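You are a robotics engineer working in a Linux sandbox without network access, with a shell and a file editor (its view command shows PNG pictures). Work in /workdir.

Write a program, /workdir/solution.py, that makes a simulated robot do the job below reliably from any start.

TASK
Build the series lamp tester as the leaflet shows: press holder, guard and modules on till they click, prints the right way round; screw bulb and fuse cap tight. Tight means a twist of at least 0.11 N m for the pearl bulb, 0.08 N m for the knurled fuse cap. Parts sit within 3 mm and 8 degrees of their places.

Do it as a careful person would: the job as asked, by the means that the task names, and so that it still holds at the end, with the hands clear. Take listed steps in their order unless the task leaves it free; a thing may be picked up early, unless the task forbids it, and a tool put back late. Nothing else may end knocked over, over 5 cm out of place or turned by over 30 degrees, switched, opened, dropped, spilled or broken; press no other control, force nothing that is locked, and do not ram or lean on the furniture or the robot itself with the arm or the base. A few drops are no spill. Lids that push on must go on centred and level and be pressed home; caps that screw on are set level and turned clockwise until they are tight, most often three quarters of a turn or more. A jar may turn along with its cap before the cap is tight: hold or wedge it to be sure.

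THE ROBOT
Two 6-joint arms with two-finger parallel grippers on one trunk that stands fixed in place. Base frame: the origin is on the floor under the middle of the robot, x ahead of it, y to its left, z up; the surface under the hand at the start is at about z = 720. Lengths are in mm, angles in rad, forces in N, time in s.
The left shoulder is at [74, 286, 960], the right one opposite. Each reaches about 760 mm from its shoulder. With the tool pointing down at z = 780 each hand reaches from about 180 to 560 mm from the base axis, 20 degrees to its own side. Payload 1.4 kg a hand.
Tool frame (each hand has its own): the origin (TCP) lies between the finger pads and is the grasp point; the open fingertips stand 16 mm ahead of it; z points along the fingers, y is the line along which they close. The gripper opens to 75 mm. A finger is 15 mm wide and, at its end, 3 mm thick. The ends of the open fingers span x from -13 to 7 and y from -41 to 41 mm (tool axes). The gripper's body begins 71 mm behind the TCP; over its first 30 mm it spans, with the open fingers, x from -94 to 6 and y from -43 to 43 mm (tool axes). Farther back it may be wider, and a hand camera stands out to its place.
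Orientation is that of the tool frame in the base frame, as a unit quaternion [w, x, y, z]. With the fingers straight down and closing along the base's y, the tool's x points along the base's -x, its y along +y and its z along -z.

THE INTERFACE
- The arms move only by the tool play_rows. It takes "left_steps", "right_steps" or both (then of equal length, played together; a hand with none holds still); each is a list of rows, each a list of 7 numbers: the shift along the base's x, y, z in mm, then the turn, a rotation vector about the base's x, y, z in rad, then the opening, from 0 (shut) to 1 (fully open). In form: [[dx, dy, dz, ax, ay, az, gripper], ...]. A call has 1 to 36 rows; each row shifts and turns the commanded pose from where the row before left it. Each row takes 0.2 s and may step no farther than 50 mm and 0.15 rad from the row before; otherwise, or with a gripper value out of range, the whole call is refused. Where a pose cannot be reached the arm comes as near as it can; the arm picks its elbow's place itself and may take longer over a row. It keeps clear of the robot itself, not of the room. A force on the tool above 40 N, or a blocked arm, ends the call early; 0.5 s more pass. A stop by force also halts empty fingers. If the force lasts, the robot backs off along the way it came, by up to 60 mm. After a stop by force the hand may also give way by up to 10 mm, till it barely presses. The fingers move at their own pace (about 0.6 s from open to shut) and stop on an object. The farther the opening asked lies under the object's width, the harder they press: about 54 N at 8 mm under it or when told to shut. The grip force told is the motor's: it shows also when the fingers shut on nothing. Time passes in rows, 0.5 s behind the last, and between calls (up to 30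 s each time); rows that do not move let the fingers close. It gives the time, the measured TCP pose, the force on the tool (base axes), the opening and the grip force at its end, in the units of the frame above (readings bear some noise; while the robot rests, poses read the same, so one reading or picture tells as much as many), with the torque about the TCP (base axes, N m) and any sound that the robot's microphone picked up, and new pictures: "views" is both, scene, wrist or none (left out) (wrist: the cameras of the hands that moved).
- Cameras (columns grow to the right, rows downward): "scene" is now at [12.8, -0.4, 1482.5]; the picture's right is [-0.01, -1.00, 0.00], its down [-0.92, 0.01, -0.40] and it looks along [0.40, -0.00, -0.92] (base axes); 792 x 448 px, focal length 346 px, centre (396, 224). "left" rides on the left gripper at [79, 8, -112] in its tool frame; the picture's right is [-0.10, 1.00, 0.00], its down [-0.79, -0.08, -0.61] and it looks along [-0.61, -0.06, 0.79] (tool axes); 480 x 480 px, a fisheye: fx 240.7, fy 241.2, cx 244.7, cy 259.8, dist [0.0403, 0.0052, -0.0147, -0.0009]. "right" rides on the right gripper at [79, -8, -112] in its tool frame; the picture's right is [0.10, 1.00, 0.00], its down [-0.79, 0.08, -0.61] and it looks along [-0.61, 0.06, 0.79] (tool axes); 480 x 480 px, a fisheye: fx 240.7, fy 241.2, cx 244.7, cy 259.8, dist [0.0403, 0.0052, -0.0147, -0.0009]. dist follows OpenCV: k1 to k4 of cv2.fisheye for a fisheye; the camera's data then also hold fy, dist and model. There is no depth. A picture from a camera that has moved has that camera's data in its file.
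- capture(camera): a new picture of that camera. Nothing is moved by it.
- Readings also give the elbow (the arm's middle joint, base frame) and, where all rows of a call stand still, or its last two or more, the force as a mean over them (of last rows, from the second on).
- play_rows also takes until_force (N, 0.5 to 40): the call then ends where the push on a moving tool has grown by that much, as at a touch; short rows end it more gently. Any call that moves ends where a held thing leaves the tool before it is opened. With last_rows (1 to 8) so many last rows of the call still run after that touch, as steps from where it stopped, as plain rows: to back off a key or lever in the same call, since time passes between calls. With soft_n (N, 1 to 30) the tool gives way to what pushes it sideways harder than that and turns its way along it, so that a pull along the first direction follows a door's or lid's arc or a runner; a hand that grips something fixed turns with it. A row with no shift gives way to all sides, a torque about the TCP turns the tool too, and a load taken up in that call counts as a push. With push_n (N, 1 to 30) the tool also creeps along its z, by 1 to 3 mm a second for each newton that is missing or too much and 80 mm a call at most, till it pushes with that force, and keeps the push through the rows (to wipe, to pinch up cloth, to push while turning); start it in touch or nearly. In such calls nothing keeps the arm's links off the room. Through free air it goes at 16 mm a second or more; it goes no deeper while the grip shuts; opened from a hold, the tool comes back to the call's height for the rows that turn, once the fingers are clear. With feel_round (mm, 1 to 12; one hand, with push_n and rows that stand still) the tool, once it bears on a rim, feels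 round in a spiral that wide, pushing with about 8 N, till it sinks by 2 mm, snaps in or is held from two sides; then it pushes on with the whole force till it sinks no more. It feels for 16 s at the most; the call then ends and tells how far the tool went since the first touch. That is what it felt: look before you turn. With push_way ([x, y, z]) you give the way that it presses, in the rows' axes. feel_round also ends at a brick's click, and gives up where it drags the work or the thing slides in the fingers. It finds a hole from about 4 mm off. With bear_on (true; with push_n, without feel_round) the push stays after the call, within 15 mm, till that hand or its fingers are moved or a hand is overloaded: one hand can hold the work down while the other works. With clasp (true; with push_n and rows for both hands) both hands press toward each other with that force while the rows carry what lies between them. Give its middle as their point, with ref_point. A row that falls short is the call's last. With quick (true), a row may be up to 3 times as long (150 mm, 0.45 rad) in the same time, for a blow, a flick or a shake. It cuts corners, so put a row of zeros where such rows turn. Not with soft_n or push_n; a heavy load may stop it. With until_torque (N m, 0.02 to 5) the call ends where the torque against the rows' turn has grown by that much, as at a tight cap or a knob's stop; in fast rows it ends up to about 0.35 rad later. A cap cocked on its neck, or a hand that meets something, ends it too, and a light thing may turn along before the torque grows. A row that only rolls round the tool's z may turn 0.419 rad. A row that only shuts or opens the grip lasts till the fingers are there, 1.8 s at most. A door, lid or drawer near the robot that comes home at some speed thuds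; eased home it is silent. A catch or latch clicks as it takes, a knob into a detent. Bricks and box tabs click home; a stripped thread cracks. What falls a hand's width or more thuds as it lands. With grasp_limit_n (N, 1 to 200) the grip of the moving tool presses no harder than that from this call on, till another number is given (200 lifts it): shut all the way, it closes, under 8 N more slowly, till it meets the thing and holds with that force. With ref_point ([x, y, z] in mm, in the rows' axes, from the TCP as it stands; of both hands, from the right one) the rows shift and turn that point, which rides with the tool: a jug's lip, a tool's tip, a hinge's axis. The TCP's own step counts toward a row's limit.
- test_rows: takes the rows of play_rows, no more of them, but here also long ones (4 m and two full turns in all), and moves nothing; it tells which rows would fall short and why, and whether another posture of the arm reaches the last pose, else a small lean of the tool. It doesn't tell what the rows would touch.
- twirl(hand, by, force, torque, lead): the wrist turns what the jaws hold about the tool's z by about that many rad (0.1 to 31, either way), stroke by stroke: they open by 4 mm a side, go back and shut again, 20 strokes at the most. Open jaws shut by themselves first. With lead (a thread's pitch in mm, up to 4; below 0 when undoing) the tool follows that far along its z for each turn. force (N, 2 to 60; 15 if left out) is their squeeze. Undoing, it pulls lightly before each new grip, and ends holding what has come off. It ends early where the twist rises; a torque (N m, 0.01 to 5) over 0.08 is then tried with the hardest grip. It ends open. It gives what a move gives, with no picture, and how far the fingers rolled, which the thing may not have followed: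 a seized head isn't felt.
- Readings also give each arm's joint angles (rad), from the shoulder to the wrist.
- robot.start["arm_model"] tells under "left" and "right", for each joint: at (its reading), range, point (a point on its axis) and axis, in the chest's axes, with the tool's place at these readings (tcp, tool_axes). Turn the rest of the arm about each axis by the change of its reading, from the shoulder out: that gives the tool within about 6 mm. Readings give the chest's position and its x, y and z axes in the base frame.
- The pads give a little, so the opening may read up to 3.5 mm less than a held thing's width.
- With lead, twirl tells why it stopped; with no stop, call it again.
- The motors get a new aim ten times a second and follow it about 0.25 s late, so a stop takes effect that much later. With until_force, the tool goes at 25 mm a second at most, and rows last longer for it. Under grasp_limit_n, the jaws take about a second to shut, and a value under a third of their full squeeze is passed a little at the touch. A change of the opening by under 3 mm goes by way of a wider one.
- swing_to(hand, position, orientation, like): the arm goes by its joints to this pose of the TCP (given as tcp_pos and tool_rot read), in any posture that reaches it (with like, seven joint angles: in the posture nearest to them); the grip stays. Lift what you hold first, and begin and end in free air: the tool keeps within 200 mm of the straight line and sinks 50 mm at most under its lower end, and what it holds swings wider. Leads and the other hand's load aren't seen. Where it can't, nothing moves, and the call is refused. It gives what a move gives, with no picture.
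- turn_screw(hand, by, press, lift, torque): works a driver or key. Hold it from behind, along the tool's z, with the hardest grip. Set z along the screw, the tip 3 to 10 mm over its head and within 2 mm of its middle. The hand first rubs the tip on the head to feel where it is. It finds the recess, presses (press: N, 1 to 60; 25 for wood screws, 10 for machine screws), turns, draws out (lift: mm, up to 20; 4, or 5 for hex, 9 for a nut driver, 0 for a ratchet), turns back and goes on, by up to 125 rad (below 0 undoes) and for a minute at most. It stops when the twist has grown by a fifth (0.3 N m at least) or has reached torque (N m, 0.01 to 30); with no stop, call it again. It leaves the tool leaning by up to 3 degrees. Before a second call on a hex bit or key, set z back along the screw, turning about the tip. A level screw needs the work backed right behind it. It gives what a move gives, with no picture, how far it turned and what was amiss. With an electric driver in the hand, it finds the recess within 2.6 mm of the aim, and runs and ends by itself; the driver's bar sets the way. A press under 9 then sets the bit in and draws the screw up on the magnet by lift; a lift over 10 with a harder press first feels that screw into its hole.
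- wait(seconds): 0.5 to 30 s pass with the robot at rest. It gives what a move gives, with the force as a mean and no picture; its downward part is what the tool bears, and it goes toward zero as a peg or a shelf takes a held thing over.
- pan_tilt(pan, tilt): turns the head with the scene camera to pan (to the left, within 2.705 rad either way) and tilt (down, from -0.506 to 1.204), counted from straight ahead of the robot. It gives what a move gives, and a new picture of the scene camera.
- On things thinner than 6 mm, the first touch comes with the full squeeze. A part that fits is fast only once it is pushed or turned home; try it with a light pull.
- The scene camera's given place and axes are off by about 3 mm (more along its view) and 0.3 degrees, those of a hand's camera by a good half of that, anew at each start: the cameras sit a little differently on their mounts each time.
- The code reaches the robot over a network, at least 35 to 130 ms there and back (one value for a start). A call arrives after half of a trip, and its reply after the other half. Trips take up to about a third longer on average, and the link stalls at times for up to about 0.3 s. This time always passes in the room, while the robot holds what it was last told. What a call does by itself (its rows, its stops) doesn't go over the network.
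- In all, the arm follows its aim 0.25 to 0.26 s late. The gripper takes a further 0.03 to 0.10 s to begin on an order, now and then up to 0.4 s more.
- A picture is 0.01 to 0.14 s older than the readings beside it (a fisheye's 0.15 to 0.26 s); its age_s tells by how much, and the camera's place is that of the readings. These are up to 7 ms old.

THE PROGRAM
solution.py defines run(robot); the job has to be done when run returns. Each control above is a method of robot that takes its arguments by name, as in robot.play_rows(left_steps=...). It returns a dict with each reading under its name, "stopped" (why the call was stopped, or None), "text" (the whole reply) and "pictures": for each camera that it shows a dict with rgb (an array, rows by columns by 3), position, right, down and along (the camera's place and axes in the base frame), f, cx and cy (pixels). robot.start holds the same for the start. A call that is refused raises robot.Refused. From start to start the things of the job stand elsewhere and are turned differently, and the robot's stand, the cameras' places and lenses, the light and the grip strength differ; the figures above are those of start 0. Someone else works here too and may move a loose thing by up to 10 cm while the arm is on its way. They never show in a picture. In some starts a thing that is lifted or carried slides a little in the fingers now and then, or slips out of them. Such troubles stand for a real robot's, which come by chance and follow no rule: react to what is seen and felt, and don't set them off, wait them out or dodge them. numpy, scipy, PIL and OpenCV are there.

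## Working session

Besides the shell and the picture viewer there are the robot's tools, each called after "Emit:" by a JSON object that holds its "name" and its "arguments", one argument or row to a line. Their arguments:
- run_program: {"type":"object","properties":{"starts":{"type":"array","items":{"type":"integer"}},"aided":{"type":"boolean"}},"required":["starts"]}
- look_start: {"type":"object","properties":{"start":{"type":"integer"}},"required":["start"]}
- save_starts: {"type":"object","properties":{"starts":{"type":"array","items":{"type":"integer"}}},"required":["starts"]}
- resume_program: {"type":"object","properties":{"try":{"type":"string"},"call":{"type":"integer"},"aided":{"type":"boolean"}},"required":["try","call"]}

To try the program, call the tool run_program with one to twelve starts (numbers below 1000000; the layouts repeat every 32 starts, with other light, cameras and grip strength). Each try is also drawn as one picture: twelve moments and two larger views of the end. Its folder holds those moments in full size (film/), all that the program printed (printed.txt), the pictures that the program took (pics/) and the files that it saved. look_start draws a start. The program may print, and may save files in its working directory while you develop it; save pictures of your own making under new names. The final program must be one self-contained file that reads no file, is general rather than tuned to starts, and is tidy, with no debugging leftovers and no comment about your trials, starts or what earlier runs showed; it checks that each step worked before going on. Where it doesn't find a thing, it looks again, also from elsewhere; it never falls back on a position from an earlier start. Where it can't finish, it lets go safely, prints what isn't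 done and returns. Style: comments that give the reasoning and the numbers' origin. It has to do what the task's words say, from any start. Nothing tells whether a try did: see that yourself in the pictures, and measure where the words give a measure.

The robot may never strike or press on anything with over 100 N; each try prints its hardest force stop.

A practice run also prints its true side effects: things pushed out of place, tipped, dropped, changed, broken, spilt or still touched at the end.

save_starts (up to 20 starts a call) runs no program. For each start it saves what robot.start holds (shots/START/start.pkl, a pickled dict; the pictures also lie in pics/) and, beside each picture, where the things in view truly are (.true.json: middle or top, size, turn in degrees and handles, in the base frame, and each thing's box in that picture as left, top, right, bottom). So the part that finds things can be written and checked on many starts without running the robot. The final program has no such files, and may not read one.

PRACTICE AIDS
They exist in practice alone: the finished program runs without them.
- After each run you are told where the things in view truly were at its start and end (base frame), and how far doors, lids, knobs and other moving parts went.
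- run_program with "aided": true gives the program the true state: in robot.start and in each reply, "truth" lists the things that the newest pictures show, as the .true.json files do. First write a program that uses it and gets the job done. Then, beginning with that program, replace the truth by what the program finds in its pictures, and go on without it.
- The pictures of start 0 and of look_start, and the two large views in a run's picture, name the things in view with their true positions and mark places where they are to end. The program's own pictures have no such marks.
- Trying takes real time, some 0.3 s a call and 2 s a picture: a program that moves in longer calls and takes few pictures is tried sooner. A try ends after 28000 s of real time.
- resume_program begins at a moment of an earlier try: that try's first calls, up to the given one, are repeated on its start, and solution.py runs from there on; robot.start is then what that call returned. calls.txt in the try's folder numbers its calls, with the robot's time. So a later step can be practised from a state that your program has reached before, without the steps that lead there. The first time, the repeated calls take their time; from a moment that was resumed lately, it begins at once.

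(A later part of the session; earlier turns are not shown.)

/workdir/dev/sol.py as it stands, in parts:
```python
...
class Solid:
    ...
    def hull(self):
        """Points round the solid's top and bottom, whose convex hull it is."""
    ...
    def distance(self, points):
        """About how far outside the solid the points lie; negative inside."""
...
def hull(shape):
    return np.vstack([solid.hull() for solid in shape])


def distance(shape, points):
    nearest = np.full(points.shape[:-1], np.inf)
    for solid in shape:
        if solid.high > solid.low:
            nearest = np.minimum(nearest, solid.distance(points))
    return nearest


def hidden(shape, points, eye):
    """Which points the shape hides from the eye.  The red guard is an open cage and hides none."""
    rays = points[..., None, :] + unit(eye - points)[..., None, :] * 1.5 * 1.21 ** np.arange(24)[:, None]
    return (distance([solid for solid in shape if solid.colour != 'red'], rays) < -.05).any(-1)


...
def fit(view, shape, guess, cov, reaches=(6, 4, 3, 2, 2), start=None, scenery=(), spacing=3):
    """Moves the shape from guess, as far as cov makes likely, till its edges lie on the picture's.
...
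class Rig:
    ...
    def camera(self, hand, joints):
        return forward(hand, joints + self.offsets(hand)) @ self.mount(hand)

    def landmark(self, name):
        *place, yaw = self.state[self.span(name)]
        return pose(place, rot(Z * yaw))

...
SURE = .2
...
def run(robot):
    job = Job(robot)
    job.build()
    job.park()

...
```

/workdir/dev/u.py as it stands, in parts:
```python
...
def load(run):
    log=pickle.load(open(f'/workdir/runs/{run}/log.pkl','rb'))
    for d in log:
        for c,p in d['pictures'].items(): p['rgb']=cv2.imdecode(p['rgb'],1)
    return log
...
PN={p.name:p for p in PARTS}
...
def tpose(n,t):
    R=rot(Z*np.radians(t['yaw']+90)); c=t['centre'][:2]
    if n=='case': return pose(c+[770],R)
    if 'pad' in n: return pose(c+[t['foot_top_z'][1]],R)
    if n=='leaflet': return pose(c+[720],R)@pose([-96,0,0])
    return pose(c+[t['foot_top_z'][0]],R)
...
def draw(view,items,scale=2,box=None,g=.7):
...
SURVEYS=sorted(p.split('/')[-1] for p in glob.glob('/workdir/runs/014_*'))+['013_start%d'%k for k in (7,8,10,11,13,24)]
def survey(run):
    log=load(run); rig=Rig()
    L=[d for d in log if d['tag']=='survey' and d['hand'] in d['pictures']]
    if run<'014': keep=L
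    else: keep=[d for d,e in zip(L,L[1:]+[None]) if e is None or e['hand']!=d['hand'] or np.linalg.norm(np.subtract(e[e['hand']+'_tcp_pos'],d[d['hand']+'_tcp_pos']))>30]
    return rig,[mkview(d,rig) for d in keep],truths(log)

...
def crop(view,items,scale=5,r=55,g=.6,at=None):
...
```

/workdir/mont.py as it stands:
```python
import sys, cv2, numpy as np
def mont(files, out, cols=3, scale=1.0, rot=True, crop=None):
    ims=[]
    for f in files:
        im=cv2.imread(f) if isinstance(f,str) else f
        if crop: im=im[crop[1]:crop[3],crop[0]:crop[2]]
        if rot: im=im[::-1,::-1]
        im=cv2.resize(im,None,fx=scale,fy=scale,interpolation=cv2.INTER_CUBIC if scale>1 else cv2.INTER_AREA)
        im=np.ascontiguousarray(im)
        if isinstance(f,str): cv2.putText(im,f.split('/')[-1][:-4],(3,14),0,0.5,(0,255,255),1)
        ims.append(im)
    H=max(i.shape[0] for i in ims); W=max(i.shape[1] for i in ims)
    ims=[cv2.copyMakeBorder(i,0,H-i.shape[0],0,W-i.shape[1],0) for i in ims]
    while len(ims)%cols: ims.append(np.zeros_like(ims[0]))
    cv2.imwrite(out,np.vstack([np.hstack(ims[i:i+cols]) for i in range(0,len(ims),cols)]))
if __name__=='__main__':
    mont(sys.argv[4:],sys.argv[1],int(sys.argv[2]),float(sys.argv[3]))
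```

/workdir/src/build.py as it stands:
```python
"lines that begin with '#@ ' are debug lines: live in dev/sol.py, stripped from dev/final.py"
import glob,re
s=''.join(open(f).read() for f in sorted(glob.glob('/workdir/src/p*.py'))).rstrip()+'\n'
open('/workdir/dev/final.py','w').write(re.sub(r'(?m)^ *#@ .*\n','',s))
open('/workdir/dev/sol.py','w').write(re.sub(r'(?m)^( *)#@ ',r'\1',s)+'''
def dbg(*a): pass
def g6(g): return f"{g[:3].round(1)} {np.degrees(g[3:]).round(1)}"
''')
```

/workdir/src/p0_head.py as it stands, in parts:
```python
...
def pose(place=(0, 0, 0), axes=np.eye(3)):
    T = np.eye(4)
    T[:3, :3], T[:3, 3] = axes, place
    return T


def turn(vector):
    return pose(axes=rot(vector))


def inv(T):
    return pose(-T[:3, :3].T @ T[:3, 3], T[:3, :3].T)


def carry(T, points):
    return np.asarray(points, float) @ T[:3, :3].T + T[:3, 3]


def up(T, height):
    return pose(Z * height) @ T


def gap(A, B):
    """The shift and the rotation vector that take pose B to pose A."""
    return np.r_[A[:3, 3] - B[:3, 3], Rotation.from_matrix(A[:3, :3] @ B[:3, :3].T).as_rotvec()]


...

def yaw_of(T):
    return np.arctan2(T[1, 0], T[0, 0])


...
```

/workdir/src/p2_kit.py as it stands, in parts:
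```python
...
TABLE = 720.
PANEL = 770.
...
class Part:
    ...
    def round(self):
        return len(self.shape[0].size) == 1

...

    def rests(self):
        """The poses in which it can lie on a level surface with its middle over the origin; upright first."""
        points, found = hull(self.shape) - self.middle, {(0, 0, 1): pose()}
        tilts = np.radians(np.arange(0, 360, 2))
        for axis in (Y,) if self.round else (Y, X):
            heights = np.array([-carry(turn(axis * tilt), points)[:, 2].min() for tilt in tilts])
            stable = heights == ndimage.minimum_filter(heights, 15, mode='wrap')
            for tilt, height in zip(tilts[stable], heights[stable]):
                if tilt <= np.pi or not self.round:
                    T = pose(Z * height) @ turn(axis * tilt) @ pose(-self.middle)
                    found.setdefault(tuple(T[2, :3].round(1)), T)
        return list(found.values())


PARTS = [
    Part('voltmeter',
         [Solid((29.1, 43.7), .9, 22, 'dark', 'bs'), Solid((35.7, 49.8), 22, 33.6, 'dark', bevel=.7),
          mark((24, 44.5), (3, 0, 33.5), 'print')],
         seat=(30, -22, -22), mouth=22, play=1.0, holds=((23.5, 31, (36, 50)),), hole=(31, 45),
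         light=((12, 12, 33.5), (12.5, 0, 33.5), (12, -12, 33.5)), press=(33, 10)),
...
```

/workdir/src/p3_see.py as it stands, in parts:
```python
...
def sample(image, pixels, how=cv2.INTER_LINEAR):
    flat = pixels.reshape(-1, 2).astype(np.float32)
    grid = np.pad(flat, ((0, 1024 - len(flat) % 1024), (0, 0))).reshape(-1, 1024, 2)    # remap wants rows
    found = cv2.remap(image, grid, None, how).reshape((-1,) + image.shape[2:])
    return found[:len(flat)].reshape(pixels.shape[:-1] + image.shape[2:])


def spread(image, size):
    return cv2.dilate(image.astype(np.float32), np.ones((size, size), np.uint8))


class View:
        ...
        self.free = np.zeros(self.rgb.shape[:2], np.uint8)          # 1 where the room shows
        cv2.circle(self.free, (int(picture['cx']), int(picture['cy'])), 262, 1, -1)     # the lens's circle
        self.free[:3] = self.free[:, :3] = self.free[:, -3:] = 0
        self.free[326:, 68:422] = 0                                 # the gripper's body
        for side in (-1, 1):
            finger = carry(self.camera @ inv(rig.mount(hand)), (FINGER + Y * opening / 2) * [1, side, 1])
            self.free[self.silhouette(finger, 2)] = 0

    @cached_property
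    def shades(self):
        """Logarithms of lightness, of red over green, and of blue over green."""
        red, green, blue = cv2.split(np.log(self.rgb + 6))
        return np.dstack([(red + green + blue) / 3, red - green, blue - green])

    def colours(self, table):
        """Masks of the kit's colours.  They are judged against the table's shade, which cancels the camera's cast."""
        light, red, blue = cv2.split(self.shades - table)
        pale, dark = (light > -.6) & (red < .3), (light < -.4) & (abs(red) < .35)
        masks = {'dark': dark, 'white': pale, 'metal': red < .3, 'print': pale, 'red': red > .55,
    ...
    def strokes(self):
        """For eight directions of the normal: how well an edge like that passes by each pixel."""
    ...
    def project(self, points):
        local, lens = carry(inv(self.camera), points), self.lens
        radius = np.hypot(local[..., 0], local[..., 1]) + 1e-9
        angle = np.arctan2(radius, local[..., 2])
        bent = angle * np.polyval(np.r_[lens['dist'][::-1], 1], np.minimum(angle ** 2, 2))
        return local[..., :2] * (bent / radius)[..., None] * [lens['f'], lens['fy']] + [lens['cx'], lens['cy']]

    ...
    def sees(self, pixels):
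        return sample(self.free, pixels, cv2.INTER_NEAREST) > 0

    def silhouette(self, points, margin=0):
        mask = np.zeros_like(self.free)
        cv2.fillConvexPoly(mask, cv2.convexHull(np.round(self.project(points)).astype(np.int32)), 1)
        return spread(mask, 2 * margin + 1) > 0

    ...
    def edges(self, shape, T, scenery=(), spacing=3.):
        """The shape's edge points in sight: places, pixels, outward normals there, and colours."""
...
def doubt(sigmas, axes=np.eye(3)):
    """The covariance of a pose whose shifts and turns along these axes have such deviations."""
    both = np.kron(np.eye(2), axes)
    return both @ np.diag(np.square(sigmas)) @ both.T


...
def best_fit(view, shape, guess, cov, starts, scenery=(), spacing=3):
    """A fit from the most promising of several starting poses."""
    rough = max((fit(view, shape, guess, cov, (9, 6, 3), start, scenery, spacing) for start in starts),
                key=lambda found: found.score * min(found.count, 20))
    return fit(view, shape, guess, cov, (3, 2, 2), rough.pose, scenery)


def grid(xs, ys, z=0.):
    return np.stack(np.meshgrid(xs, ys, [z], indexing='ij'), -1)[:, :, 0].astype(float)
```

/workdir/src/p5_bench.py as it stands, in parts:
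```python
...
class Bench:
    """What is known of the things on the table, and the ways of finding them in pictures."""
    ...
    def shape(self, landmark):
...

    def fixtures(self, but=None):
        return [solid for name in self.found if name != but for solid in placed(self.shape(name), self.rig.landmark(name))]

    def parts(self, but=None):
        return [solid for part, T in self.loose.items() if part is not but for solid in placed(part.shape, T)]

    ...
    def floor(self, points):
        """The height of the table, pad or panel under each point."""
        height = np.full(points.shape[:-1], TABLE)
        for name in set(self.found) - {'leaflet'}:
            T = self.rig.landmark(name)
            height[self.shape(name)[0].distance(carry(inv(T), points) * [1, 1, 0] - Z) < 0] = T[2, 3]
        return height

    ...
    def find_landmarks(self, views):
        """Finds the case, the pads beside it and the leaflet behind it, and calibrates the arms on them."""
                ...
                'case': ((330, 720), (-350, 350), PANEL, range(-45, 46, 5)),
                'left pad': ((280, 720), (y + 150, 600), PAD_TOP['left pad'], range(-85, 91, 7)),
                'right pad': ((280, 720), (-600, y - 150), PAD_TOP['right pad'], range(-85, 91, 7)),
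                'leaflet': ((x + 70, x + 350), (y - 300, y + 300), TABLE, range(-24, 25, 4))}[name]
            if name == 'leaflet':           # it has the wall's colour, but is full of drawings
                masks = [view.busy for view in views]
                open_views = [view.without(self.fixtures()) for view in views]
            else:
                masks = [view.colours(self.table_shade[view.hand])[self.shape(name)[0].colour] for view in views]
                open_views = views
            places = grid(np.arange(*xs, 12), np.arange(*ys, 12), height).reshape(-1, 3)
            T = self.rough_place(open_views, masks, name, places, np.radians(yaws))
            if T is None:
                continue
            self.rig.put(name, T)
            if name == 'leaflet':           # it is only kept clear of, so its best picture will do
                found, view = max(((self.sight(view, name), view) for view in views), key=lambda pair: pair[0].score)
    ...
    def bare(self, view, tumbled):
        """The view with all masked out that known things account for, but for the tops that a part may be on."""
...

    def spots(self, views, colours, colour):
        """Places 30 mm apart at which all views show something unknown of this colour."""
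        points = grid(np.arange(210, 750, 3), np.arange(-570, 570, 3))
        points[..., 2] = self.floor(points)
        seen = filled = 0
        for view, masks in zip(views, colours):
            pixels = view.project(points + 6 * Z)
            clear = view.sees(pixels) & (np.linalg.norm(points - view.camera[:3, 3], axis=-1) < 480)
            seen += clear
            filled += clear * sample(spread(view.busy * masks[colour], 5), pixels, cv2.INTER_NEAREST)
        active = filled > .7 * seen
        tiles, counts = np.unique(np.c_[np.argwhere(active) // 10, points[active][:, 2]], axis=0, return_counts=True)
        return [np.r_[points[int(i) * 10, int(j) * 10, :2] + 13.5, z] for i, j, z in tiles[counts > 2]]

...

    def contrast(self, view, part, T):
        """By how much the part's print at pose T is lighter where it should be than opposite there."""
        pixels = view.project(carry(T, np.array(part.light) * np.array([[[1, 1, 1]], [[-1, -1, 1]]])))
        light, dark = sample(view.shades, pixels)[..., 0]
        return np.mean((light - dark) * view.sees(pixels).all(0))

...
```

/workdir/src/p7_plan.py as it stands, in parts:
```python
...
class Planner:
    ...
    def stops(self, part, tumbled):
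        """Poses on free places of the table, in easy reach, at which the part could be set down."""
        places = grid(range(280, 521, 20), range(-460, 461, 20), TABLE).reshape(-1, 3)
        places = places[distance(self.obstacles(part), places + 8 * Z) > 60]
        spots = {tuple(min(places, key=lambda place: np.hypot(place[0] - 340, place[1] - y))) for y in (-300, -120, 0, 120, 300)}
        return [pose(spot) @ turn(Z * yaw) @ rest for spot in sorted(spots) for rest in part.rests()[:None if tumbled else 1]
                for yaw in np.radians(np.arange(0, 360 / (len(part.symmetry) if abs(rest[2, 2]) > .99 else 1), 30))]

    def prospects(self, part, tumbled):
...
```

```bash
cd /workdir && cp -r src /tmp/src_before && python3 - <<'EOF'
import re
def sub(path,a,b):
    s=open(path).read(); assert s.count(a)==1,(path,a,s.count(a)); open(path,'w').write(s.replace(a,b))
p='src/p5_bench.py'
s=open(p).read()
i=s.index("    def spots(self, views, colours, colour):"); j=s.index("    def contrast(self, view, part, T):")
s=s[:i]+'''    def spots(self, views, colour, tumbled):
        """Places 30 mm apart at which most views show something unknown of this colour."""
        points = grid(np.arange(210, 750, 3), np.arange(-570, 570, 3))
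        points[..., 2] = self.floor(points)
        seen = filled = 0
        for view in views:
            pixels = view.project(points + 6 * Z)
            near = np.linalg.norm(points - view.camera[:3, 3], axis=-1) < 480
            clear = self.bare(view, tumbled).sees(pixels) & near
            seen += clear
            filled += clear * sample(spread(view.busy * self.colours(view)[colour], 5), pixels, cv2.INTER_NEAREST)
        active = filled > .7 * seen
        tiles, counts = np.unique(np.c_[np.argwhere(active) // 10, points[active][:, 2]], axis=0, return_counts=True)
        return [np.r_[points[int(i) * 10, int(j) * 10, :2] + 13.5, z] for i, j, z in tiles[counts > 2]]

    def match(self, views, part, T, scenery, slack=21):
        """Slides the part about pose T.  Returns the best share of its edges that has an edge of the
        picture on it and the right colour inside, and where that is.
        """
        shifts = grid(*[np.arange(-slack, slack + 1, 3)] * 2)
        middle, total, weight = carry(T, part.middle), 0, 0
        for view in views:
            _, pixels, normals, names = view.edges(part.shape, T, scenery)
            slide = view.project(middle + shifts) - view.project(middle)
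            slide, on, inside = (p.round().astype(int) @ [1, view.free.shape[1]]        # indices into a flat picture
                                 for p in (slide[..., None, :], pixels, pixels - 1.5 * normals))
            way = np.round(np.arctan2(normals[:, 1], normals[:, 0]) * 8 / np.pi).astype(int) % 8
            free = view.free.take(slide + on, mode='clip')
            hits = view.strokes.take(slide + on + way * view.free.size, mode='clip') * free
            for name in set(names):
                hits[..., names == name] *= self.colours(view)[name].take(slide + inside[names == name], mode='clip')
            total += hits.sum(-1) / (len(pixels) + 1)
            weight += free.sum(-1) / (len(pixels) + 1)
        merit = total / (weight + .25)          # what is barely in sight must not win by luck
        best = np.unravel_index(merit.argmax(), merit.shape)
        return merit[best], pose(shifts[best]) @ T

    def guesses(self, views, part, spot, tumbled):
        """Tries each way in which the part could stand or lie near the spot: merit, pose, views and scenery."""
        scenery = [solid for solid in self.fixtures() + self.parts() if solid.distance(spot) < 80]
        views = [view for view in views if view.sees(view.project(spot + 15 * Z))
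                 and not hidden(scenery, spot + 15 * Z, view.camera[:3, 3])]
        views = sorted(views, key=lambda view: np.linalg.norm(view.camera[:3, 3] - spot))[:3]
        poses = part.stances(15, tumbled)
        if part.sunk and spot[2] > TABLE + 5 and spot[2] < PANEL - 5:       # on a pad
            poses = poses + [pose(-Z * part.sunk)]
        return [self.match(views, part, pose(spot) @ T, scenery) + (views, scenery) for T in poses if views]

    def refine(self, views, part, T, scenery):
        """Fits the part in each view.  Returns the share of all edge points that fit, and the best pose."""
        options = []
        # A fallen part may lean on something, but that has to fit clearly better than lying flat.
        for rise, tilt, trust in ((2, .01, 1), (4, .15, .87))[:1 if T[2, 2] > .999 else 2]:
            cov = doubt([4, 4, rise, tilt, tilt, .15])
            fits = [fit(view, part.shape, T, cov, (5, 4, 3, 2), scenery=scenery, spacing=2) for view in views]
            good = [found.score * found.count for found in fits]
            options.append((trust * sum(good) / (sum(found.count for found in fits) + 10), fits[np.argmax(good)].pose))
        return max(options, key=lambda option: option[0])

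    def search(self, views, part, tumbled=False, near=Z, reach=np.inf):
        """Looks for the part within reach of a place.  Returns how sure the best find is (0 to 1), and its pose."""
        self.loose.pop(part, None)
        guesses = [guess for spot in self.spots(views, part.shape[0].colour, tumbled)
                   if np.linalg.norm((spot - near)[:2]) < reach for guess in self.guesses(views, part, spot, tumbled)]
        finds, tried = [(0, None)], []
        for merit, T, nearest, scenery in sorted(guesses, key=lambda guess: -guess[0]):
            if len(tried) == 8:
                break
            if distance(scenery, carry(T, part.middle)) < -1 or any(alike(T, other, 8, .4) for other in tried):
                continue
            tried.append(T)
            share, T = self.refine(nearest, part, T, scenery)
            misled = sum(other is part and np.linalg.norm(place - T[:3, 3]) < 15 for other, place in self.let_down)
            finds.append((merit * share * .6 ** misled, T))
        return max(finds, key=lambda find: find[0])

    def depth(self, view, part, seat):
        """How high the view shows the part over its seat; None if it is not in its mouth."""
        starts = [up(seat, height) for height in np.arange(0, part.mouth + 1, 4)]
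        found = best_fit(view, part.shape, seat, doubt([.4, .4, 8, .004, .004, .01]), starts, self.fixtures())
        # An empty hole has edges enough for a fit, but not the part's colours inside them.
        merit = self.match([view], part, found.pose, self.fixtures(), slack=0)[0]
        #@ dbg('check', part, found.pose, f'{found.score:.2f}/{found.count} merit {merit:.2f} {g6(gap(found.pose, seat))}')
        return gap(found.pose, seat)[2] if found.score > .55 and merit > .36 else None

'''+s[j:]
s=s.replace('''    def fixtures(self, but=None):''','''    @lru_cache(16)
    def colours(self, view):
        return view.colours(self.table_shade[view.hand])

    def fixtures(self, but=None):''')
s=s.replace("masks = [view.colours(self.table_shade[view.hand])[self.shape(name)[0].colour] for view in views]","masks = [self.colours(view)[self.shape(name)[0].colour] for view in views]")
open(p,'w').write(s)

sub('src/p0_head.py','''def yaw_of(T):''','''def alike(A, B, shift, angle):
    return np.all(abs(gap(A, B)) < np.r_[np.broadcast_to(shift, 3), angle, angle, angle])


def yaw_of(T):''')
sub('src/p2_kit.py','''    def rests(self):
        """The poses''','''    @cached_property
    def rests(self):
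        """The poses''')
sub('src/p2_kit.py','''        return list(found.values())
''','''        return list(found.values())

    def stances(self, step, tumbled):
        """Its upright rest, or all its rests, at every yaw that makes a difference, step degrees apart."""
        return [turn(Z * np.radians(yaw)) @ rest for rest in self.rests[:None if tumbled else 1]
                for yaw in np.arange(0, 360 / (len(self.symmetry) if abs(rest[2, 2]) > .99 else 1), step)]
''')
sub('src/p7_plan.py','''        return [pose(spot) @ turn(Z * yaw) @ rest for spot in sorted(spots) for rest in part.rests()[:None if tumbled else 1]
                for yaw in np.radians(np.arange(0, 360 / (len(part.symmetry) if abs(rest[2, 2]) > .99 else 1), 30))]
''','''        return [pose(spot) @ T for spot in sorted(spots) for T in part.stances(30, tumbled)]
''')
EOF
python3 src/build.py && cat > dev/c9.py <<'EOF'
"finder on the survey sets"
from u import *
from multiprocessing import Pool
cv2.setNumThreads(1)
def one(run):
    t0=time.process_time(); rig,views,tr=survey(run); b=Bench(); b.rig=rig
    b.find_landmarks(views[:8]); t1=time.process_time()
    D=tpose('case',tr['case'])@inv(b.rig.landmark('case')); out=[]
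    for p in sorted(PARTS, key=lambda part: -np.ptp(hull(part.shape), axis=0).prod()):
        sure,T=b.search(views[:8],p)
        if sure>SURE/2: b.loose[p]=T
        e=np.linalg.norm((D@T)[:2,3]-tr[p.name]['centre'][:2]) if T is not None and p.name in tr else -1
        out.append(f'{p.name[-6:]} {sure:.2f}'+(f' BAD{e:.0f}' if not 0<=e<14 else ''))
    print(run[4:],len(b.found),round(t1-t0),round(time.process_time()-t1),*out,sep=' | ',flush=True)
if __name__=='__main__': Pool(2).map(one,sys.argv[1:] or SURVEYS,1)
EOF
cd dev && export OPENBLAS_NUM_THREADS=1 && timeout 570 python3 c9.py 014_start0 014_start9 014_start14 014_start16 014_start25 014_start27 014_start29 014_start3 014_start4 014_start17 014_start20 014_start31
```

```text
start0 | 4 | 11 | 59 | guard 0.58 | holder 0.64 | bulb 0.60 | tmeter 0.46 | outlet 0.46 | switch 0.42 | se cap 0.69 | fuse 0.25
start9 | 4 | 9 | 111 | guard 0.46 | holder 0.56 | bulb 0.54 | tmeter 0.33 | outlet 0.51 | switch 0.18 BAD997 | se cap 0.64 | fuse 0.55 BAD816
start14 | 4 | 11 | 52 | guard 0.54 | holder 0.42 | bulb 0.50 | tmeter 0.60 | outlet 0.50 | switch 0.53 | se cap 0.67 | fuse 0.46 BAD105
start16 | 4 | 11 | 53 | guard 0.38 | holder 0.30 | bulb 0.40 | tmeter 0.51 | outlet 0.55 | switch 0.56 | se cap 0.64 | fuse 0.26
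start25 | 4 | 8 | 58 | guard 0.48 | holder 0.47 | bulb 0.48 | tmeter 0.55 | outlet 0.55 | switch 0.53 | se cap 0.60 | fuse 0.32
start27 | 4 | 9 | 55 | guard 0.52 | holder 0.56 | bulb 0.37 | tmeter 0.51 | outlet 0.46 | switch 0.44 | se cap 0.71 | fuse 0.33
start29 | 4 | 9 | 47 | guard 0.60 | holder 0.59 | bulb 0.50 | tmeter 0.33 | outlet 0.45 | switch 0.39 | se cap 0.55 | fuse 0.27
start4 | 4 | 8 | 52 | guard 0.56 | holder 0.52 | bulb 0.44 | tmeter 0.44 | outlet 0.52 | switch 0.45 | se cap 0.62 | fuse 0.32
start3 | 4 | 11 | 69 | guard 0.65 | holder 0.56 | bulb 0.52 | tmeter 0.50 | outlet 0.41 | switch 0.54 | se cap 0.63 | fuse 0.37
start17 | 4 | 12 | 57 | guard 0.53 | holder 0.50 | bulb 0.49 | tmeter 0.41 | outlet 0.39 | switch 0.45 | se cap 0.53 | fuse 0.44 BAD113
start20 | 4 | 11 | 54 | guard 0.54 | holder 0.49 | bulb 0.40 | tmeter 0.47 | outlet 0.45 | switch 0.46 | se cap 0.64 | fuse 0.22
start31 | 4 | 9 | 60 | guard 0.61 | holder 0.45 | bulb 0.51 | tmeter 0.36 | outlet 0.38 | switch 0.36 | se cap 0.64 | fuse 0.12 BAD508
```

```bash
cd /workdir/dev && cat > c10.py <<'EOF'
"cache benches after the big parts were found"
from u import *
from multiprocessing import Pool
cv2.setNumThreads(1)
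def one(run):
    rig,views,tr=survey(run); b=Bench(); b.rig=rig; views=views[:8]
    b.find_landmarks(views)
    D=b.rig.landmark('case')@inv(tpose('case',tr['case']))
    return b.rig,b.table_shade,b.found,{n:D@tpose(n,t) for n,t in tr.items() if n in PN}
def get(run):
    rig,shade,found,P=pickle.load(open('benches.pkl','rb'))[run]
    _,views,tr=survey(run); b=Bench(); b.rig,b.table_shade,b.found=rig,shade,found; views=views[:8]
    for v in views: v.camera=rig.camera(v.hand,v.joints)
    b.loose={PN[n]:T for n,T in P.items()}
    return b,views,P
if __name__=='__main__': pickle.dump(dict(zip(SURVEYS,Pool(2).map(one,SURVEYS,1))),open('benches.pkl','wb'))
EOF
export OPENBLAS_NUM_THREADS=1; timeout 500 python3 c10.py && cat > t.py <<'EOF'
from c10 import *
ims=[]
for run in ('014_start9','014_start14','014_start17','014_start31','014_start20'):
    b,views,P=get(run); p=PN['fuse']; sure,T=b.search(views,p); print(run,sure,T[:3,3],P['fuse'][:3,3])
    for W in (P['fuse'],T):
        vs=sorted([v for v in views if v.sees(v.project(W[:3,3]+20*Z))],key=lambda v:np.linalg.norm(v.camera[:3,3]-W[:3,3]))[:3]
        ims+=[crop(v,[([],W)][:0] or [(p.shape[:1],W)],5,24,at=carry(W,Z*22)) for v in vs]+[np.zeros((240,240,3),np.uint8)]*(3-len(vs))
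mont(ims,'/workdir/v/a.png',6,1)
EOF
timeout 300 python3 t.py
```

```text
014_start9 0.5463734727097459 [250.23 368.08 719.55] [ 564.98 -384.29  722.84]
014_start14 0.10414178120726443 [290.63 447.24 730.65] [ 382.45 -182.39  723.29]
014_start17 0.32962373607415474 [ 384.87 -196.54  722.86] [ 385.38 -195.06  723.04]
014_start31 0.16126660325153025 [434.66 505.55 743.17] [ 431.58 -137.77  723.  ]
014_start20 0.2149344653485307 [ 398.68 -202.91  722.77] [ 399.97 -202.57  723.16]
```

View /workdir/v/a.png

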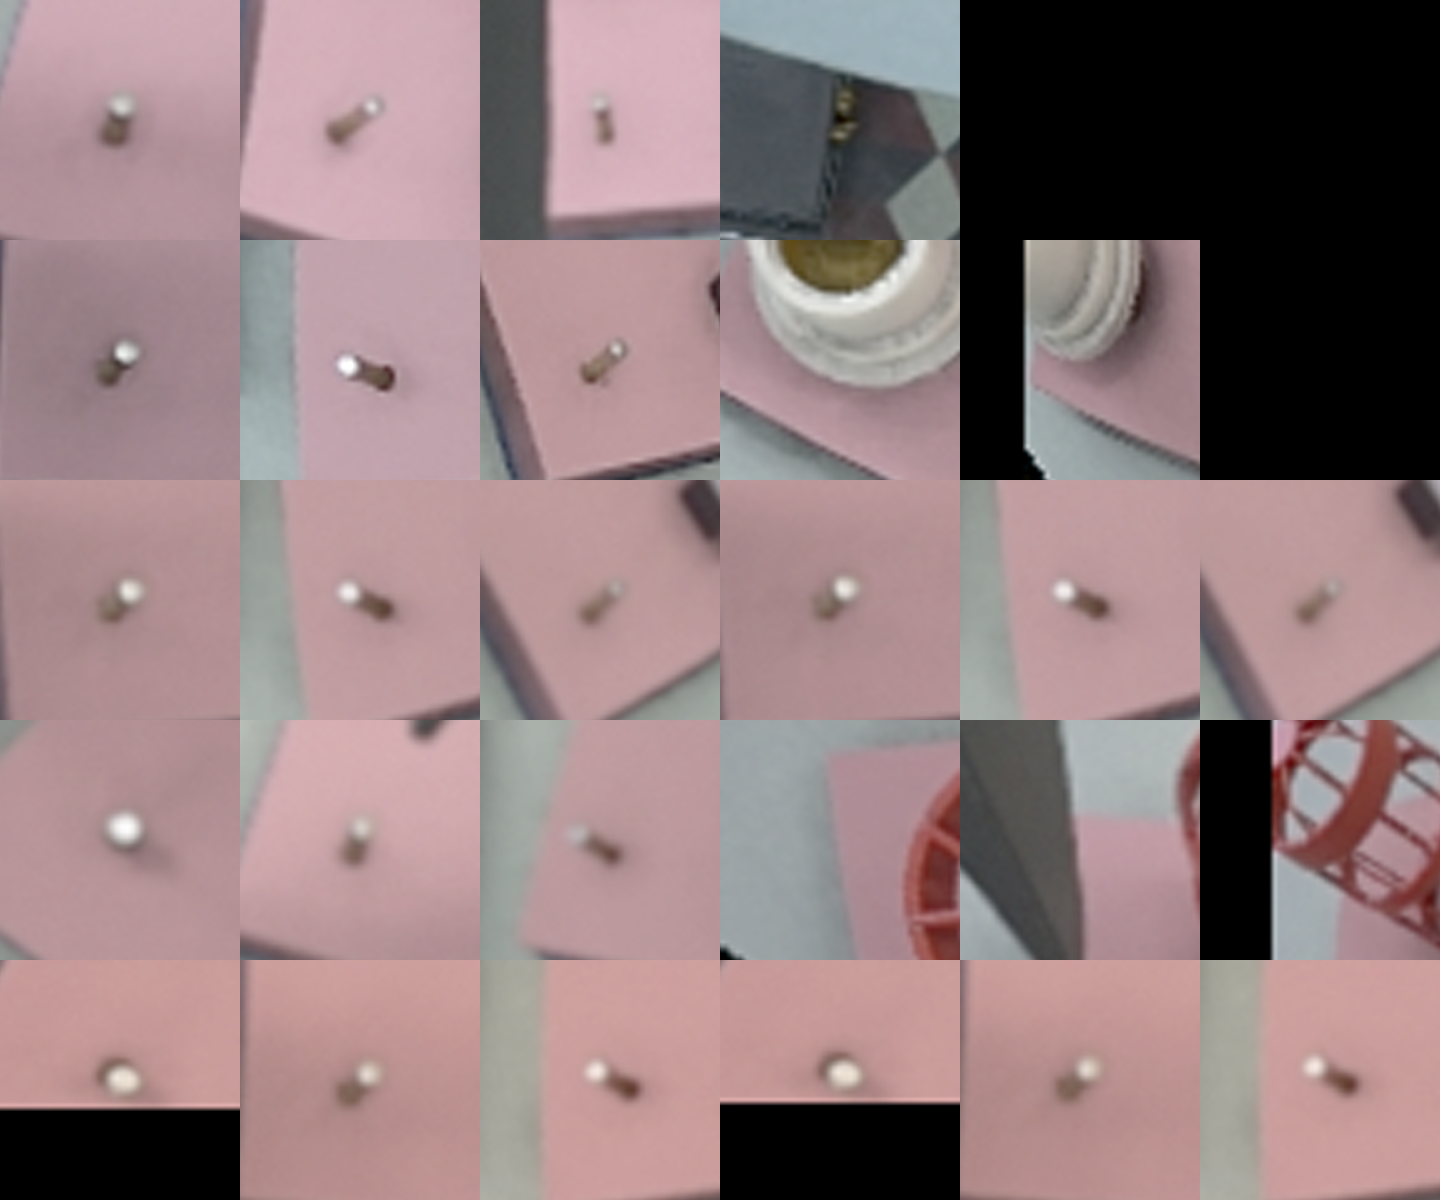

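```bash
cd /workdir/dev && cat > t.py <<'EOF'
from c10 import *
def one(run):
    b,views,P=get(run); p=PN['fuse']; W=P['fuse']; del b.loose[p]
    S=b.spots(views,'beige',False); near=[s for s in S if np.linalg.norm((s-W[:3,3])[:2])<30]
    G=sorted([g for s in near for g in b.guesses(views,p,s,False)],key=lambda g:-g[0])
    o=''
    for m,T,vs,sc in G[:2]:
        fits=[fit(v,p.shape,T,doubt([4,4,2,.01,.01,.15]),scenery=sc) for v in vs]
        o+=f' | m {m:.2f} off {(T[:3,3]-W[:3,3]).round()} '+' '.join(f'{f.score:.2f}/{f.count}' for f in fits)
    print(run,len(S),sum(s[2]>725 for s in S),len(near),o,flush=True)
Pool(2).map(one,SURVEYS,1)
EOF
export OPENBLAS_NUM_THREADS=1; timeout 500 python3 t.py; python3 - <<'EOF'
import pickle
log=pickle.load(open('/workdir/runs/014_start9/log.pkl','rb'))
print({t['name'] for d in log for t in d.get('truth') or []})
EOF
```

```text
014_start14 93 19 4  | m 0.51 off [-3.  1. -0.] 0.72/50 0.80/50 0.81/50 | m 0.45 off [-3.  1. -0.] 0.72/50 0.80/50 0.81/50
014_start0 63 11 2  | m 0.55 off [ 1.  0. -0.] 0.53/50 0.48/50 0.41/50 | m 0.50 off [ 1.  0. -0.] 0.53/50 0.48/50 0.67/50
014_start17 53 10 2  | m 0.57 off [ 0. -1. -0.] 0.00/0 0.60/50 0.66/50 | m 0.54 off [ 0. -1. -0.] 0.60/50 0.66/50 0.50/50
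014_start16 75 18 2  | m 0.50 off [-0. -3. -0.] 0.42/50 0.62/50 0.59/50 | m 0.47 off [-0.  0. -0.] 0.53/50 0.42/50 0.62/50
014_start20 70 16 2  | m 0.48 off [ 1.  0. -0.] 0.39/50 0.52/50 0.51/50 | m 0.38 off [ 1. -3. -0.] 0.51/50 0.52/50 0.53/50
014_start25 84 18 1  | m 0.53 off [-2. -1. -0.] 0.74/50 0.60/50 0.62/50 | m 0.16 off [-2. -1. 13.] 0.64/50 0.59/50 0.53/50
014_start27 92 18 1  | m 0.52 off [ 2. -0. -0.] 0.65/50 0.84/50 0.51/50 | m 0.33 off [ 2. -0. 13.] 0.57/50 0.75/50 0.45/50
014_start29 63 14 4  | m 0.55 off [ 1. -1. -0.] 0.58/50 0.65/50 0.35/50 | m 0.44 off [ 1. -1. -0.] 0.58/50 0.65/50 0.35/50
014_start3 74 23 2  | m 0.50 off [ 0. -1. -0.] 0.74/50 0.88/50 0.72/50 | m 0.49 off [ 0. -1. -0.] 0.74/50 0.88/50 0.72/50
014_start31 95 19 1  | m 0.41 off [-1.  1.  0.] 0.30/50 0.45/50 0.42/50 | m 0.31 off [ 2. -2. 13.] 0.29/50 0.43/50 0.35/50
014_start9 178 15 2  | m 0.46 off [ 1. -1.  0.] 0.66/50 0.65/50 0.44/50 | m 0.38 off [ 1. -1.  0.] 0.66/50 0.65/50 0.44/50
014_start4 86 19 4  | m 0.54 off [ 1.  0. -3.] 0.53/50 0.74/50 0.62/50 | m 0.52 off [ 1.  0. -1.] 0.50/50 0.72/50 0.56/50
013_start7 69 13 1  | m 0.57 off [ 1.  1. -0.] 0.61/50 0.69/50 0.60/50 | m 0.33 off [ 1.  1. 13.] 0.52/50 0.59/50 0.54/50
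013_start8 107 19 1  | m 0.45 off [-2.  1.  0.] 0.56/50 0.63/50 0.43/50 | m 0.18 off [-2.  1. 13.] 0.48/50 0.53/50 0.39/50
013_start10 78 15 2  | m 0.58 off [ 1.  1. -1.] 0.62/50 0.76/50 0.53/50 | m 0.55 off [ 1.  1. -1.] 0.62/50 0.76/50 0.53/50
013_start11 90 15 2  | m 0.44 off [ 0.  1. -0.] 0.59/50 0.67/50 0.54/50 | m 0.41 off [ 0. -2. -0.] 0.62/50 0.67/50 0.53/50
013_start13 101 17 2  | m 0.53 off [-0.  0. -0.] 0.80/50 0.91/50 0.91/50 | m 0.46 off [-0.  0. -0.] 0.80/50 0.91/50 0.91/50
013_start24 89 12 3  | m 0.51 off [-2. -1. -0.] 0.00/0 0.68/50 0.76/50 | m 0.45 off [ 1. -1. -0.] 0.68/50 0.76/50 0.55/50
{'module pad', 'beige fuse', 'lamp holder', 'pearl bulb', 'lamp parts pad', 'outlet module', 'bulb guard', 'tester case', 'voltmeter', 'switch module', 'lamp tester leaflet', 'knurled fuse cap'}
```

```bash
cd /workdir/dev && cat > t.py <<'EOF'
from c10 import *
def bareness(views,part,T):
    points=carry(T,hull(part.shape)); tot=[]
    for v in views:
        band=v.silhouette(points,14)&~v.silhouette(points,5)&(v.free>0)
        tot.append(v.strokes[:,band].max(0)>.5)
    return 1-np.concatenate(tot).mean()
def one(run):
    b,views,P=get(run); o=run
    for n in sys.argv[1:]:
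        p=PN[n]; W=P[n]; del b.loose[p]
        G=sorted([g for s in b.spots(views,p.shape[0].colour,False) for g in b.guesses(views,p,s,False)],key=lambda g:-g[0])
        good=[];bad=[]; tried=[]
        for k,(m,T,vs,sc) in enumerate(G[:120]):
            if distance(sc,carry(T,p.middle))<-1 or any(alike(T,t,8,.4) for t in tried): continue
            tried.append(T); ok=np.linalg.norm((T-W)[:3,3])<8
            if len(tried)>25 and not ok: continue
            br=bareness(vs,p,T); sh=b.refine(vs,p,T,sc)[0] if m*br>.15 else 0
            (good if ok else bad).append((m*sh*br**2,m,sh,br,len(tried),len(vs),*T[:3,3]))
        b.loose[p]=W
        o+=f'\n   {n} '+' | '.join(t+' %.2f m%.2f s%.2f b%.2f #%d v%d (%.0f %.0f %.0f)'%x for t,L in(('good',sorted(good)[-1:]),('bad',sorted(bad)[-2:])) for x in L[::-1])
    print(o,flush=True)
Pool(2).map(one,SURVEYS,1)
EOF
export OPENBLAS_NUM_THREADS=1; timeout 550 python3 t.py fuse switch
```

```text
014_start0
   fuse good 0.22 m0.55 s0.44 b0.94 #2 v3 (464 -206 723) | bad 0.08 m0.33 s0.41 b0.77 #24 v3 (574 -178 720) | bad 0.07 m0.39 s0.27 b0.79 #13 v3 (580 -116 720)
   switch good 0.34 m0.50 s0.83 b0.91 #1 v3 (568 -218 736) | bad 0.08 m0.29 s0.52 b0.71 #11 v2 (448 206 720) | bad 0.08 m0.31 s0.47 b0.72 #5 v2 (448 206 720)
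014_start14
   fuse good 0.28 m0.51 s0.73 b0.87 #13 v3 (380 -182 723) | bad 0.12 m0.51 s0.83 b0.53 #11 v3 (482 -182 720) | bad 0.12 m0.51 s0.80 b0.53 #12 v3 (502 -184 720)
   switch good 0.35 m0.63 s0.84 b0.81 #1 v3 (484 -194 736) | bad 0.11 m0.37 s0.44 b0.83 #17 v2 (326 200 720) | bad 0.11 m0.37 s0.44 b0.83 #18 v2 (326 200 720)
014_start16
   fuse good 0.19 m0.50 s0.51 b0.86 #1 v3 (386 -316 723) | bad 0.08 m0.42 s0.33 b0.77 #10 v2 (520 -218 720) | bad 0.07 m0.40 s0.31 b0.74 #12 v3 (524 2 720)
   switch good 0.37 m0.72 s0.77 b0.82 #1 v3 (490 -322 736) | bad 0.09 m0.30 s0.56 b0.74 #16 v3 (502 -334 720) | bad 0.08 m0.31 s0.50 b0.74 #14 v3 (502 -334 720)
014_start17
   fuse good 0.29 m0.57 s0.57 b0.94 #2 v3 (386 -196 723) | bad 0.09 m0.33 s0.91 b0.56 #20 v3 (502 -188 736) | bad 0.05 m0.39 s0.23 b0.72 #15 v3 (388 104 720)
   switch good 0.27 m0.54 s0.82 b0.78 #1 v3 (490 -184 736) | bad 0.09 m0.31 s0.45 b0.82 #8 v2 (472 236 720) | bad 0.08 m0.30 s0.41 b0.83 #10 v2 (472 236 720)
014_start20
   fuse good 0.20 m0.48 s0.44 b0.96 #2 v3 (400 -202 723) | bad 0.12 m0.34 s0.38 b0.97 #22 v3 (400 -202 736) | bad 0.06 m0.47 s0.43 b0.56 #3 v3 (520 -212 723)
   switch good 0.34 m0.56 s0.81 b0.87 #1 v3 (502 -208 736) | bad 0.04 m0.24 s0.38 b0.62 #13 v2 (352 418 744)
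014_start25
   fuse good 0.21 m0.53 s0.62 b0.81 #1 v3 (410 -262 723) | bad 0.10 m0.51 s0.61 b0.57 #2 v3 (532 -268 720) | bad 0.05 m0.42 s0.30 b0.63 #14 v3 (398 52 720)
   switch good 0.40 m0.66 s0.81 b0.86 #1 v3 (514 -266 736) | bad 0.07 m0.26 s0.48 b0.73 #13 v3 (532 -260 720) | bad 0.06 m0.26 s0.45 b0.73 #14 v3 (532 -260 720)
014_start27
   fuse good 0.30 m0.52 s0.63 b0.96 #1 v3 (460 -286 723) | bad 0.11 m0.44 s0.41 b0.78 #9 v2 (586 -212 720) | bad 0.08 m0.45 s0.22 b0.88 #6 v1 (544 320 720)
   switch good 0.32 m0.55 s0.80 b0.86 #1 v3 (562 -308 736)
014_start29
   fuse good 0.25 m0.55 s0.49 b0.96 #2 v3 (452 -250 723) | bad 0.16 m0.53 s0.83 b0.61 #4 v3 (574 -244 723) | bad 0.08 m0.39 s0.55 b0.62 #22 v3 (578 -308 736)
   switch good 0.30 m0.47 s0.82 b0.88 #1 v3 (554 -248 736) | bad 0.17 m0.30 s0.76 b0.86 #12 v3 (562 -248 736) | bad 0.15 m0.30 s0.68 b0.86 #11 v3 (562 -248 736)
014_start31
   fuse good 0.13 m0.41 s0.37 b0.94 #14 v3 (430 -136 723) | bad 0.09 m0.37 s0.83 b0.54 #19 v2 (544 -170 723) | bad 0.07 m0.53 s0.22 b0.80 #1 v2 (302 340 720)
   switch good 0.26 m0.43 s0.85 b0.85 #1 v3 (532 -166 736) | bad 0.11 m0.37 s0.47 b0.80 #5 v1 (542 274 720) | bad 0.10 m0.37 s0.42 b0.79 #3 v1 (538 278 720)
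014_start3
   fuse good 0.32 m0.50 s0.73 b0.94 #5 v3 (404 -176 723) | bad 0.21 m0.43 s0.62 b0.89 #14 v3 (404 -176 736) | bad 0.06 m0.44 s0.28 b0.72 #13 v3 (398 116 720)
   switch good 0.38 m0.64 s0.85 b0.83 #2 v3 (502 -206 736) | bad 0.13 m0.36 s0.52 b0.84 #7 v2 (328 208 720) | bad 0.13 m0.36 s0.58 b0.78 #8 v1 (448 514 720)
014_start4
   fuse good 0.29 m0.54 s0.59 b0.96 #2 v3 (394 -188 720) | bad 0.17 m0.40 s0.49 b0.92 #10 v3 (394 -188 736) | bad 0.08 m0.40 s0.43 b0.66 #11 v3 (506 -182 720)
   switch good 0.30 m0.52 s0.82 b0.84 #2 v3 (494 -218 736) | bad 0.09 m0.29 s0.54 b0.75 #15 v3 (502 -218 720) | bad 0.09 m0.29 s0.52 b0.75 #16 v3 (502 -218 720)
014_start9
   fuse good 0.21 m0.46 s0.55 b0.91 #56 v3 (566 -386 723) | bad 0.17 m0.63 s0.83 b0.57 #2 v1 (250 368 720) | bad 0.09 m0.51 s0.52 b0.58 #19 v2 (254 -116 720)
   switch bad 0.06 m0.41 s0.42 b0.59 #4 v3 (238 176 720) | bad 0.06 m0.40 s0.40 b0.59 #6 v3 (238 176 720)
013_start7
   fuse good 0.30 m0.57 s0.60 b0.94 #1 v3 (464 -202 723) | bad 0.05 m0.49 s0.39 b0.53 #3 v3 (512 428 744) | bad 0.05 m0.41 s0.27 b0.70 #13 v3 (458 112 720)
   switch good 0.36 m0.53 s0.82 b0.91 #1 v3 (568 -208 736)
013_start10
   fuse good 0.32 m0.58 s0.60 b0.95 #4 v3 (458 -208 723) | bad 0.08 m0.50 s0.50 b0.58 #8 v3 (578 -214 723) | bad 0.06 m0.48 s0.49 b0.52 #11 v3 (572 -202 736)
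   switch good 0.34 m0.53 s0.81 b0.89 #1 v3 (562 -212 736) | bad 0.06 m0.32 s0.31 b0.75 #5 v1 (362 -272 720) | bad 0.06 m0.30 s0.31 b0.77 #7 v1 (358 -268 720)
013_start8
   fuse good 0.14 m0.45 s0.51 b0.77 #5 v3 (398 -316 723) | bad 0.12 m0.54 s0.83 b0.52 #2 v3 (392 304 744) | bad 0.07 m0.50 s0.43 b0.59 #4 v3 (514 -320 736)
   switch good 0.28 m0.48 s0.79 b0.86 #2 v3 (506 -320 736) | bad 0.05 m0.34 s0.31 b0.67 #5 v3 (406 -88 720) | bad 0.05 m0.34 s0.30 b0.67 #6 v3 (406 -88 720)
013_start11
   fuse good 0.20 m0.44 s0.56 b0.90 #13 v3 (496 -172 723) | bad 0.20 m0.55 s0.83 b0.66 #2 v3 (622 -176 720) | bad 0.10 m0.48 s0.32 b0.80 #7 v2 (206 -322 720)
   switch good 0.34 m0.49 s0.85 b0.89 #1 v3 (602 -178 736)
013_start13
   fuse good 0.39 m0.53 s0.82 b0.95 #4 v3 (466 -278 723) | bad 0.07 m0.49 s0.35 b0.63 #8 v3 (448 -8 720) | bad 0.06 m0.44 s0.26 b0.73 #20 v3 (580 -214 720)
   switch good 0.31 m0.59 s0.82 b0.80 #1 v3 (572 -296 736) | bad 0.05 m0.29 s0.47 b0.60 #12 v3 (458 -214 720) | bad 0.04 m0.27 s0.46 b0.58 #13 v3 (460 -214 720)
013_start24
   fuse good 0.29 m0.51 s0.65 b0.92 #3 v3 (412 -172 723) | bad 0.08 m0.45 s0.41 b0.65 #14 v3 (518 -142 720) | bad 0.07 m0.40 s0.33 b0.71 #21 v3 (404 118 720)
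   switch good 0.36 m0.62 s0.81 b0.84 #2 v3 (518 -182 736) | bad 0.09 m0.29 s0.45 b0.84 #10 v2 (298 -248 720) | bad 0.09 m0.30 s0.41 b0.86 #8 v2 (302 -236 720)
```

```bash
cd /workdir && python3 - <<'EOF'
def sub(path,a,b):
    s=open(path).read(); assert s.count(a)==1,(path,a,s.count(a)); open(path,'w').write(s.replace(a,b))
p='src/p5_bench.py'
s=open(p).read()
i=s.index("    def search(self, views, part"); j=s.index("    def depth(self, view, part, seat):")
s=s[:i]+'''    def trust(self, views, part, T):
        """Clutter fits any small shape, while a true part has a bare band round it.  A find that has misled counts less."""
        points = carry(T, hull(part.shape))
        bands = [view.silhouette(points, 14) & ~view.silhouette(points, 5) & (view.free > 0) for view in views]
        clutter = sum(np.sum(view.strokes[:, band].max(0) > .5) for view, band in zip(views, bands)) / (np.sum(bands) + 1)
        misled = sum(other is part and np.linalg.norm(place - T[:3, 3]) < 15 for other, place in self.let_down)
        return (1 - clutter) ** 2 * .6 ** misled

    def search(self, views, part, tumbled=False, near=Z, reach=np.inf):
        """Looks for the part within reach of a place.  Returns how sure the best find is (0 to 1), and its pose."""
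        self.loose.pop(part, None)
        guesses = [guess for spot in self.spots(views, part.shape[0].colour, tumbled)
                   if np.linalg.norm((spot - near)[:2]) < reach for guess in self.guesses(views, part, spot, tumbled)]
        distinct = []
        for merit, T, nearest, scenery in sorted(guesses, key=lambda guess: -guess[0]):
            if len(distinct) == 100:
                break
            if distance(scenery, carry(T, part.middle)) > -1 and not any(alike(T, other[1], 8, .4) for other in distinct):
                distinct.append((merit * self.trust(nearest, part, T), T, nearest, scenery))
        finds = [(0, None)]
        for merit, T, nearest, scenery in sorted(distinct, key=lambda guess: -guess[0])[:8]:
            if merit > max(sure for sure, _ in finds):
                share, T = self.refine(nearest, part, T, scenery)
                finds.append((merit * share, T))
        return max(finds, key=lambda find: find[0])

'''+s[j:]
open(p,'w').write(s)
sub('src/p0_head.py','''    return np.all(abs(gap(A, B)) < np.r_[np.broadcast_to(shift, 3), angle, angle, angle])''',
'''    return np.all(abs(A[:3, 3] - B[:3, 3]) < shift) and np.all(abs(gap(A, B)[3:]) < angle)''')
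EOF
python3 src/build.py; cd dev; cat > t.py <<'EOF'
from c10 import *
b,views,P=get('014_start9'); p=PN['switch']; W=P['switch']; del b.loose[p]
print(W[:3,3],b.rig.landmark('right pad')[:3,3])
S=b.spots(views,'dark',False); print([s for s in S if np.linalg.norm((s-W[:3,3])[:2])<50])
for v in views[4:]: print(v.project(W[:3,3]),v.sees(v.project(W[:3,3])),np.linalg.norm(v.camera[:3,3]-W[:3,3]))
mont([draw(v,[(p.shape,W)],1) for v in views],'/workdir/v/a.png',4,1)
EOF
export OPENBLAS_NUM_THREADS=1; timeout 300 python3 t.py
```

```text
[ 665.94 -407.47  735.84] [ 609.88 -441.45  735.88]
[array([ 643.5 , -376.5 ,  735.88])]
[287.14 315.37] True 486.16602985407536
[208.72 195.36] True 364.354206987375
[ 55.01 161.79] True 452.2600611053619
[ 96.64 296.04] False 577.6139094351333
```

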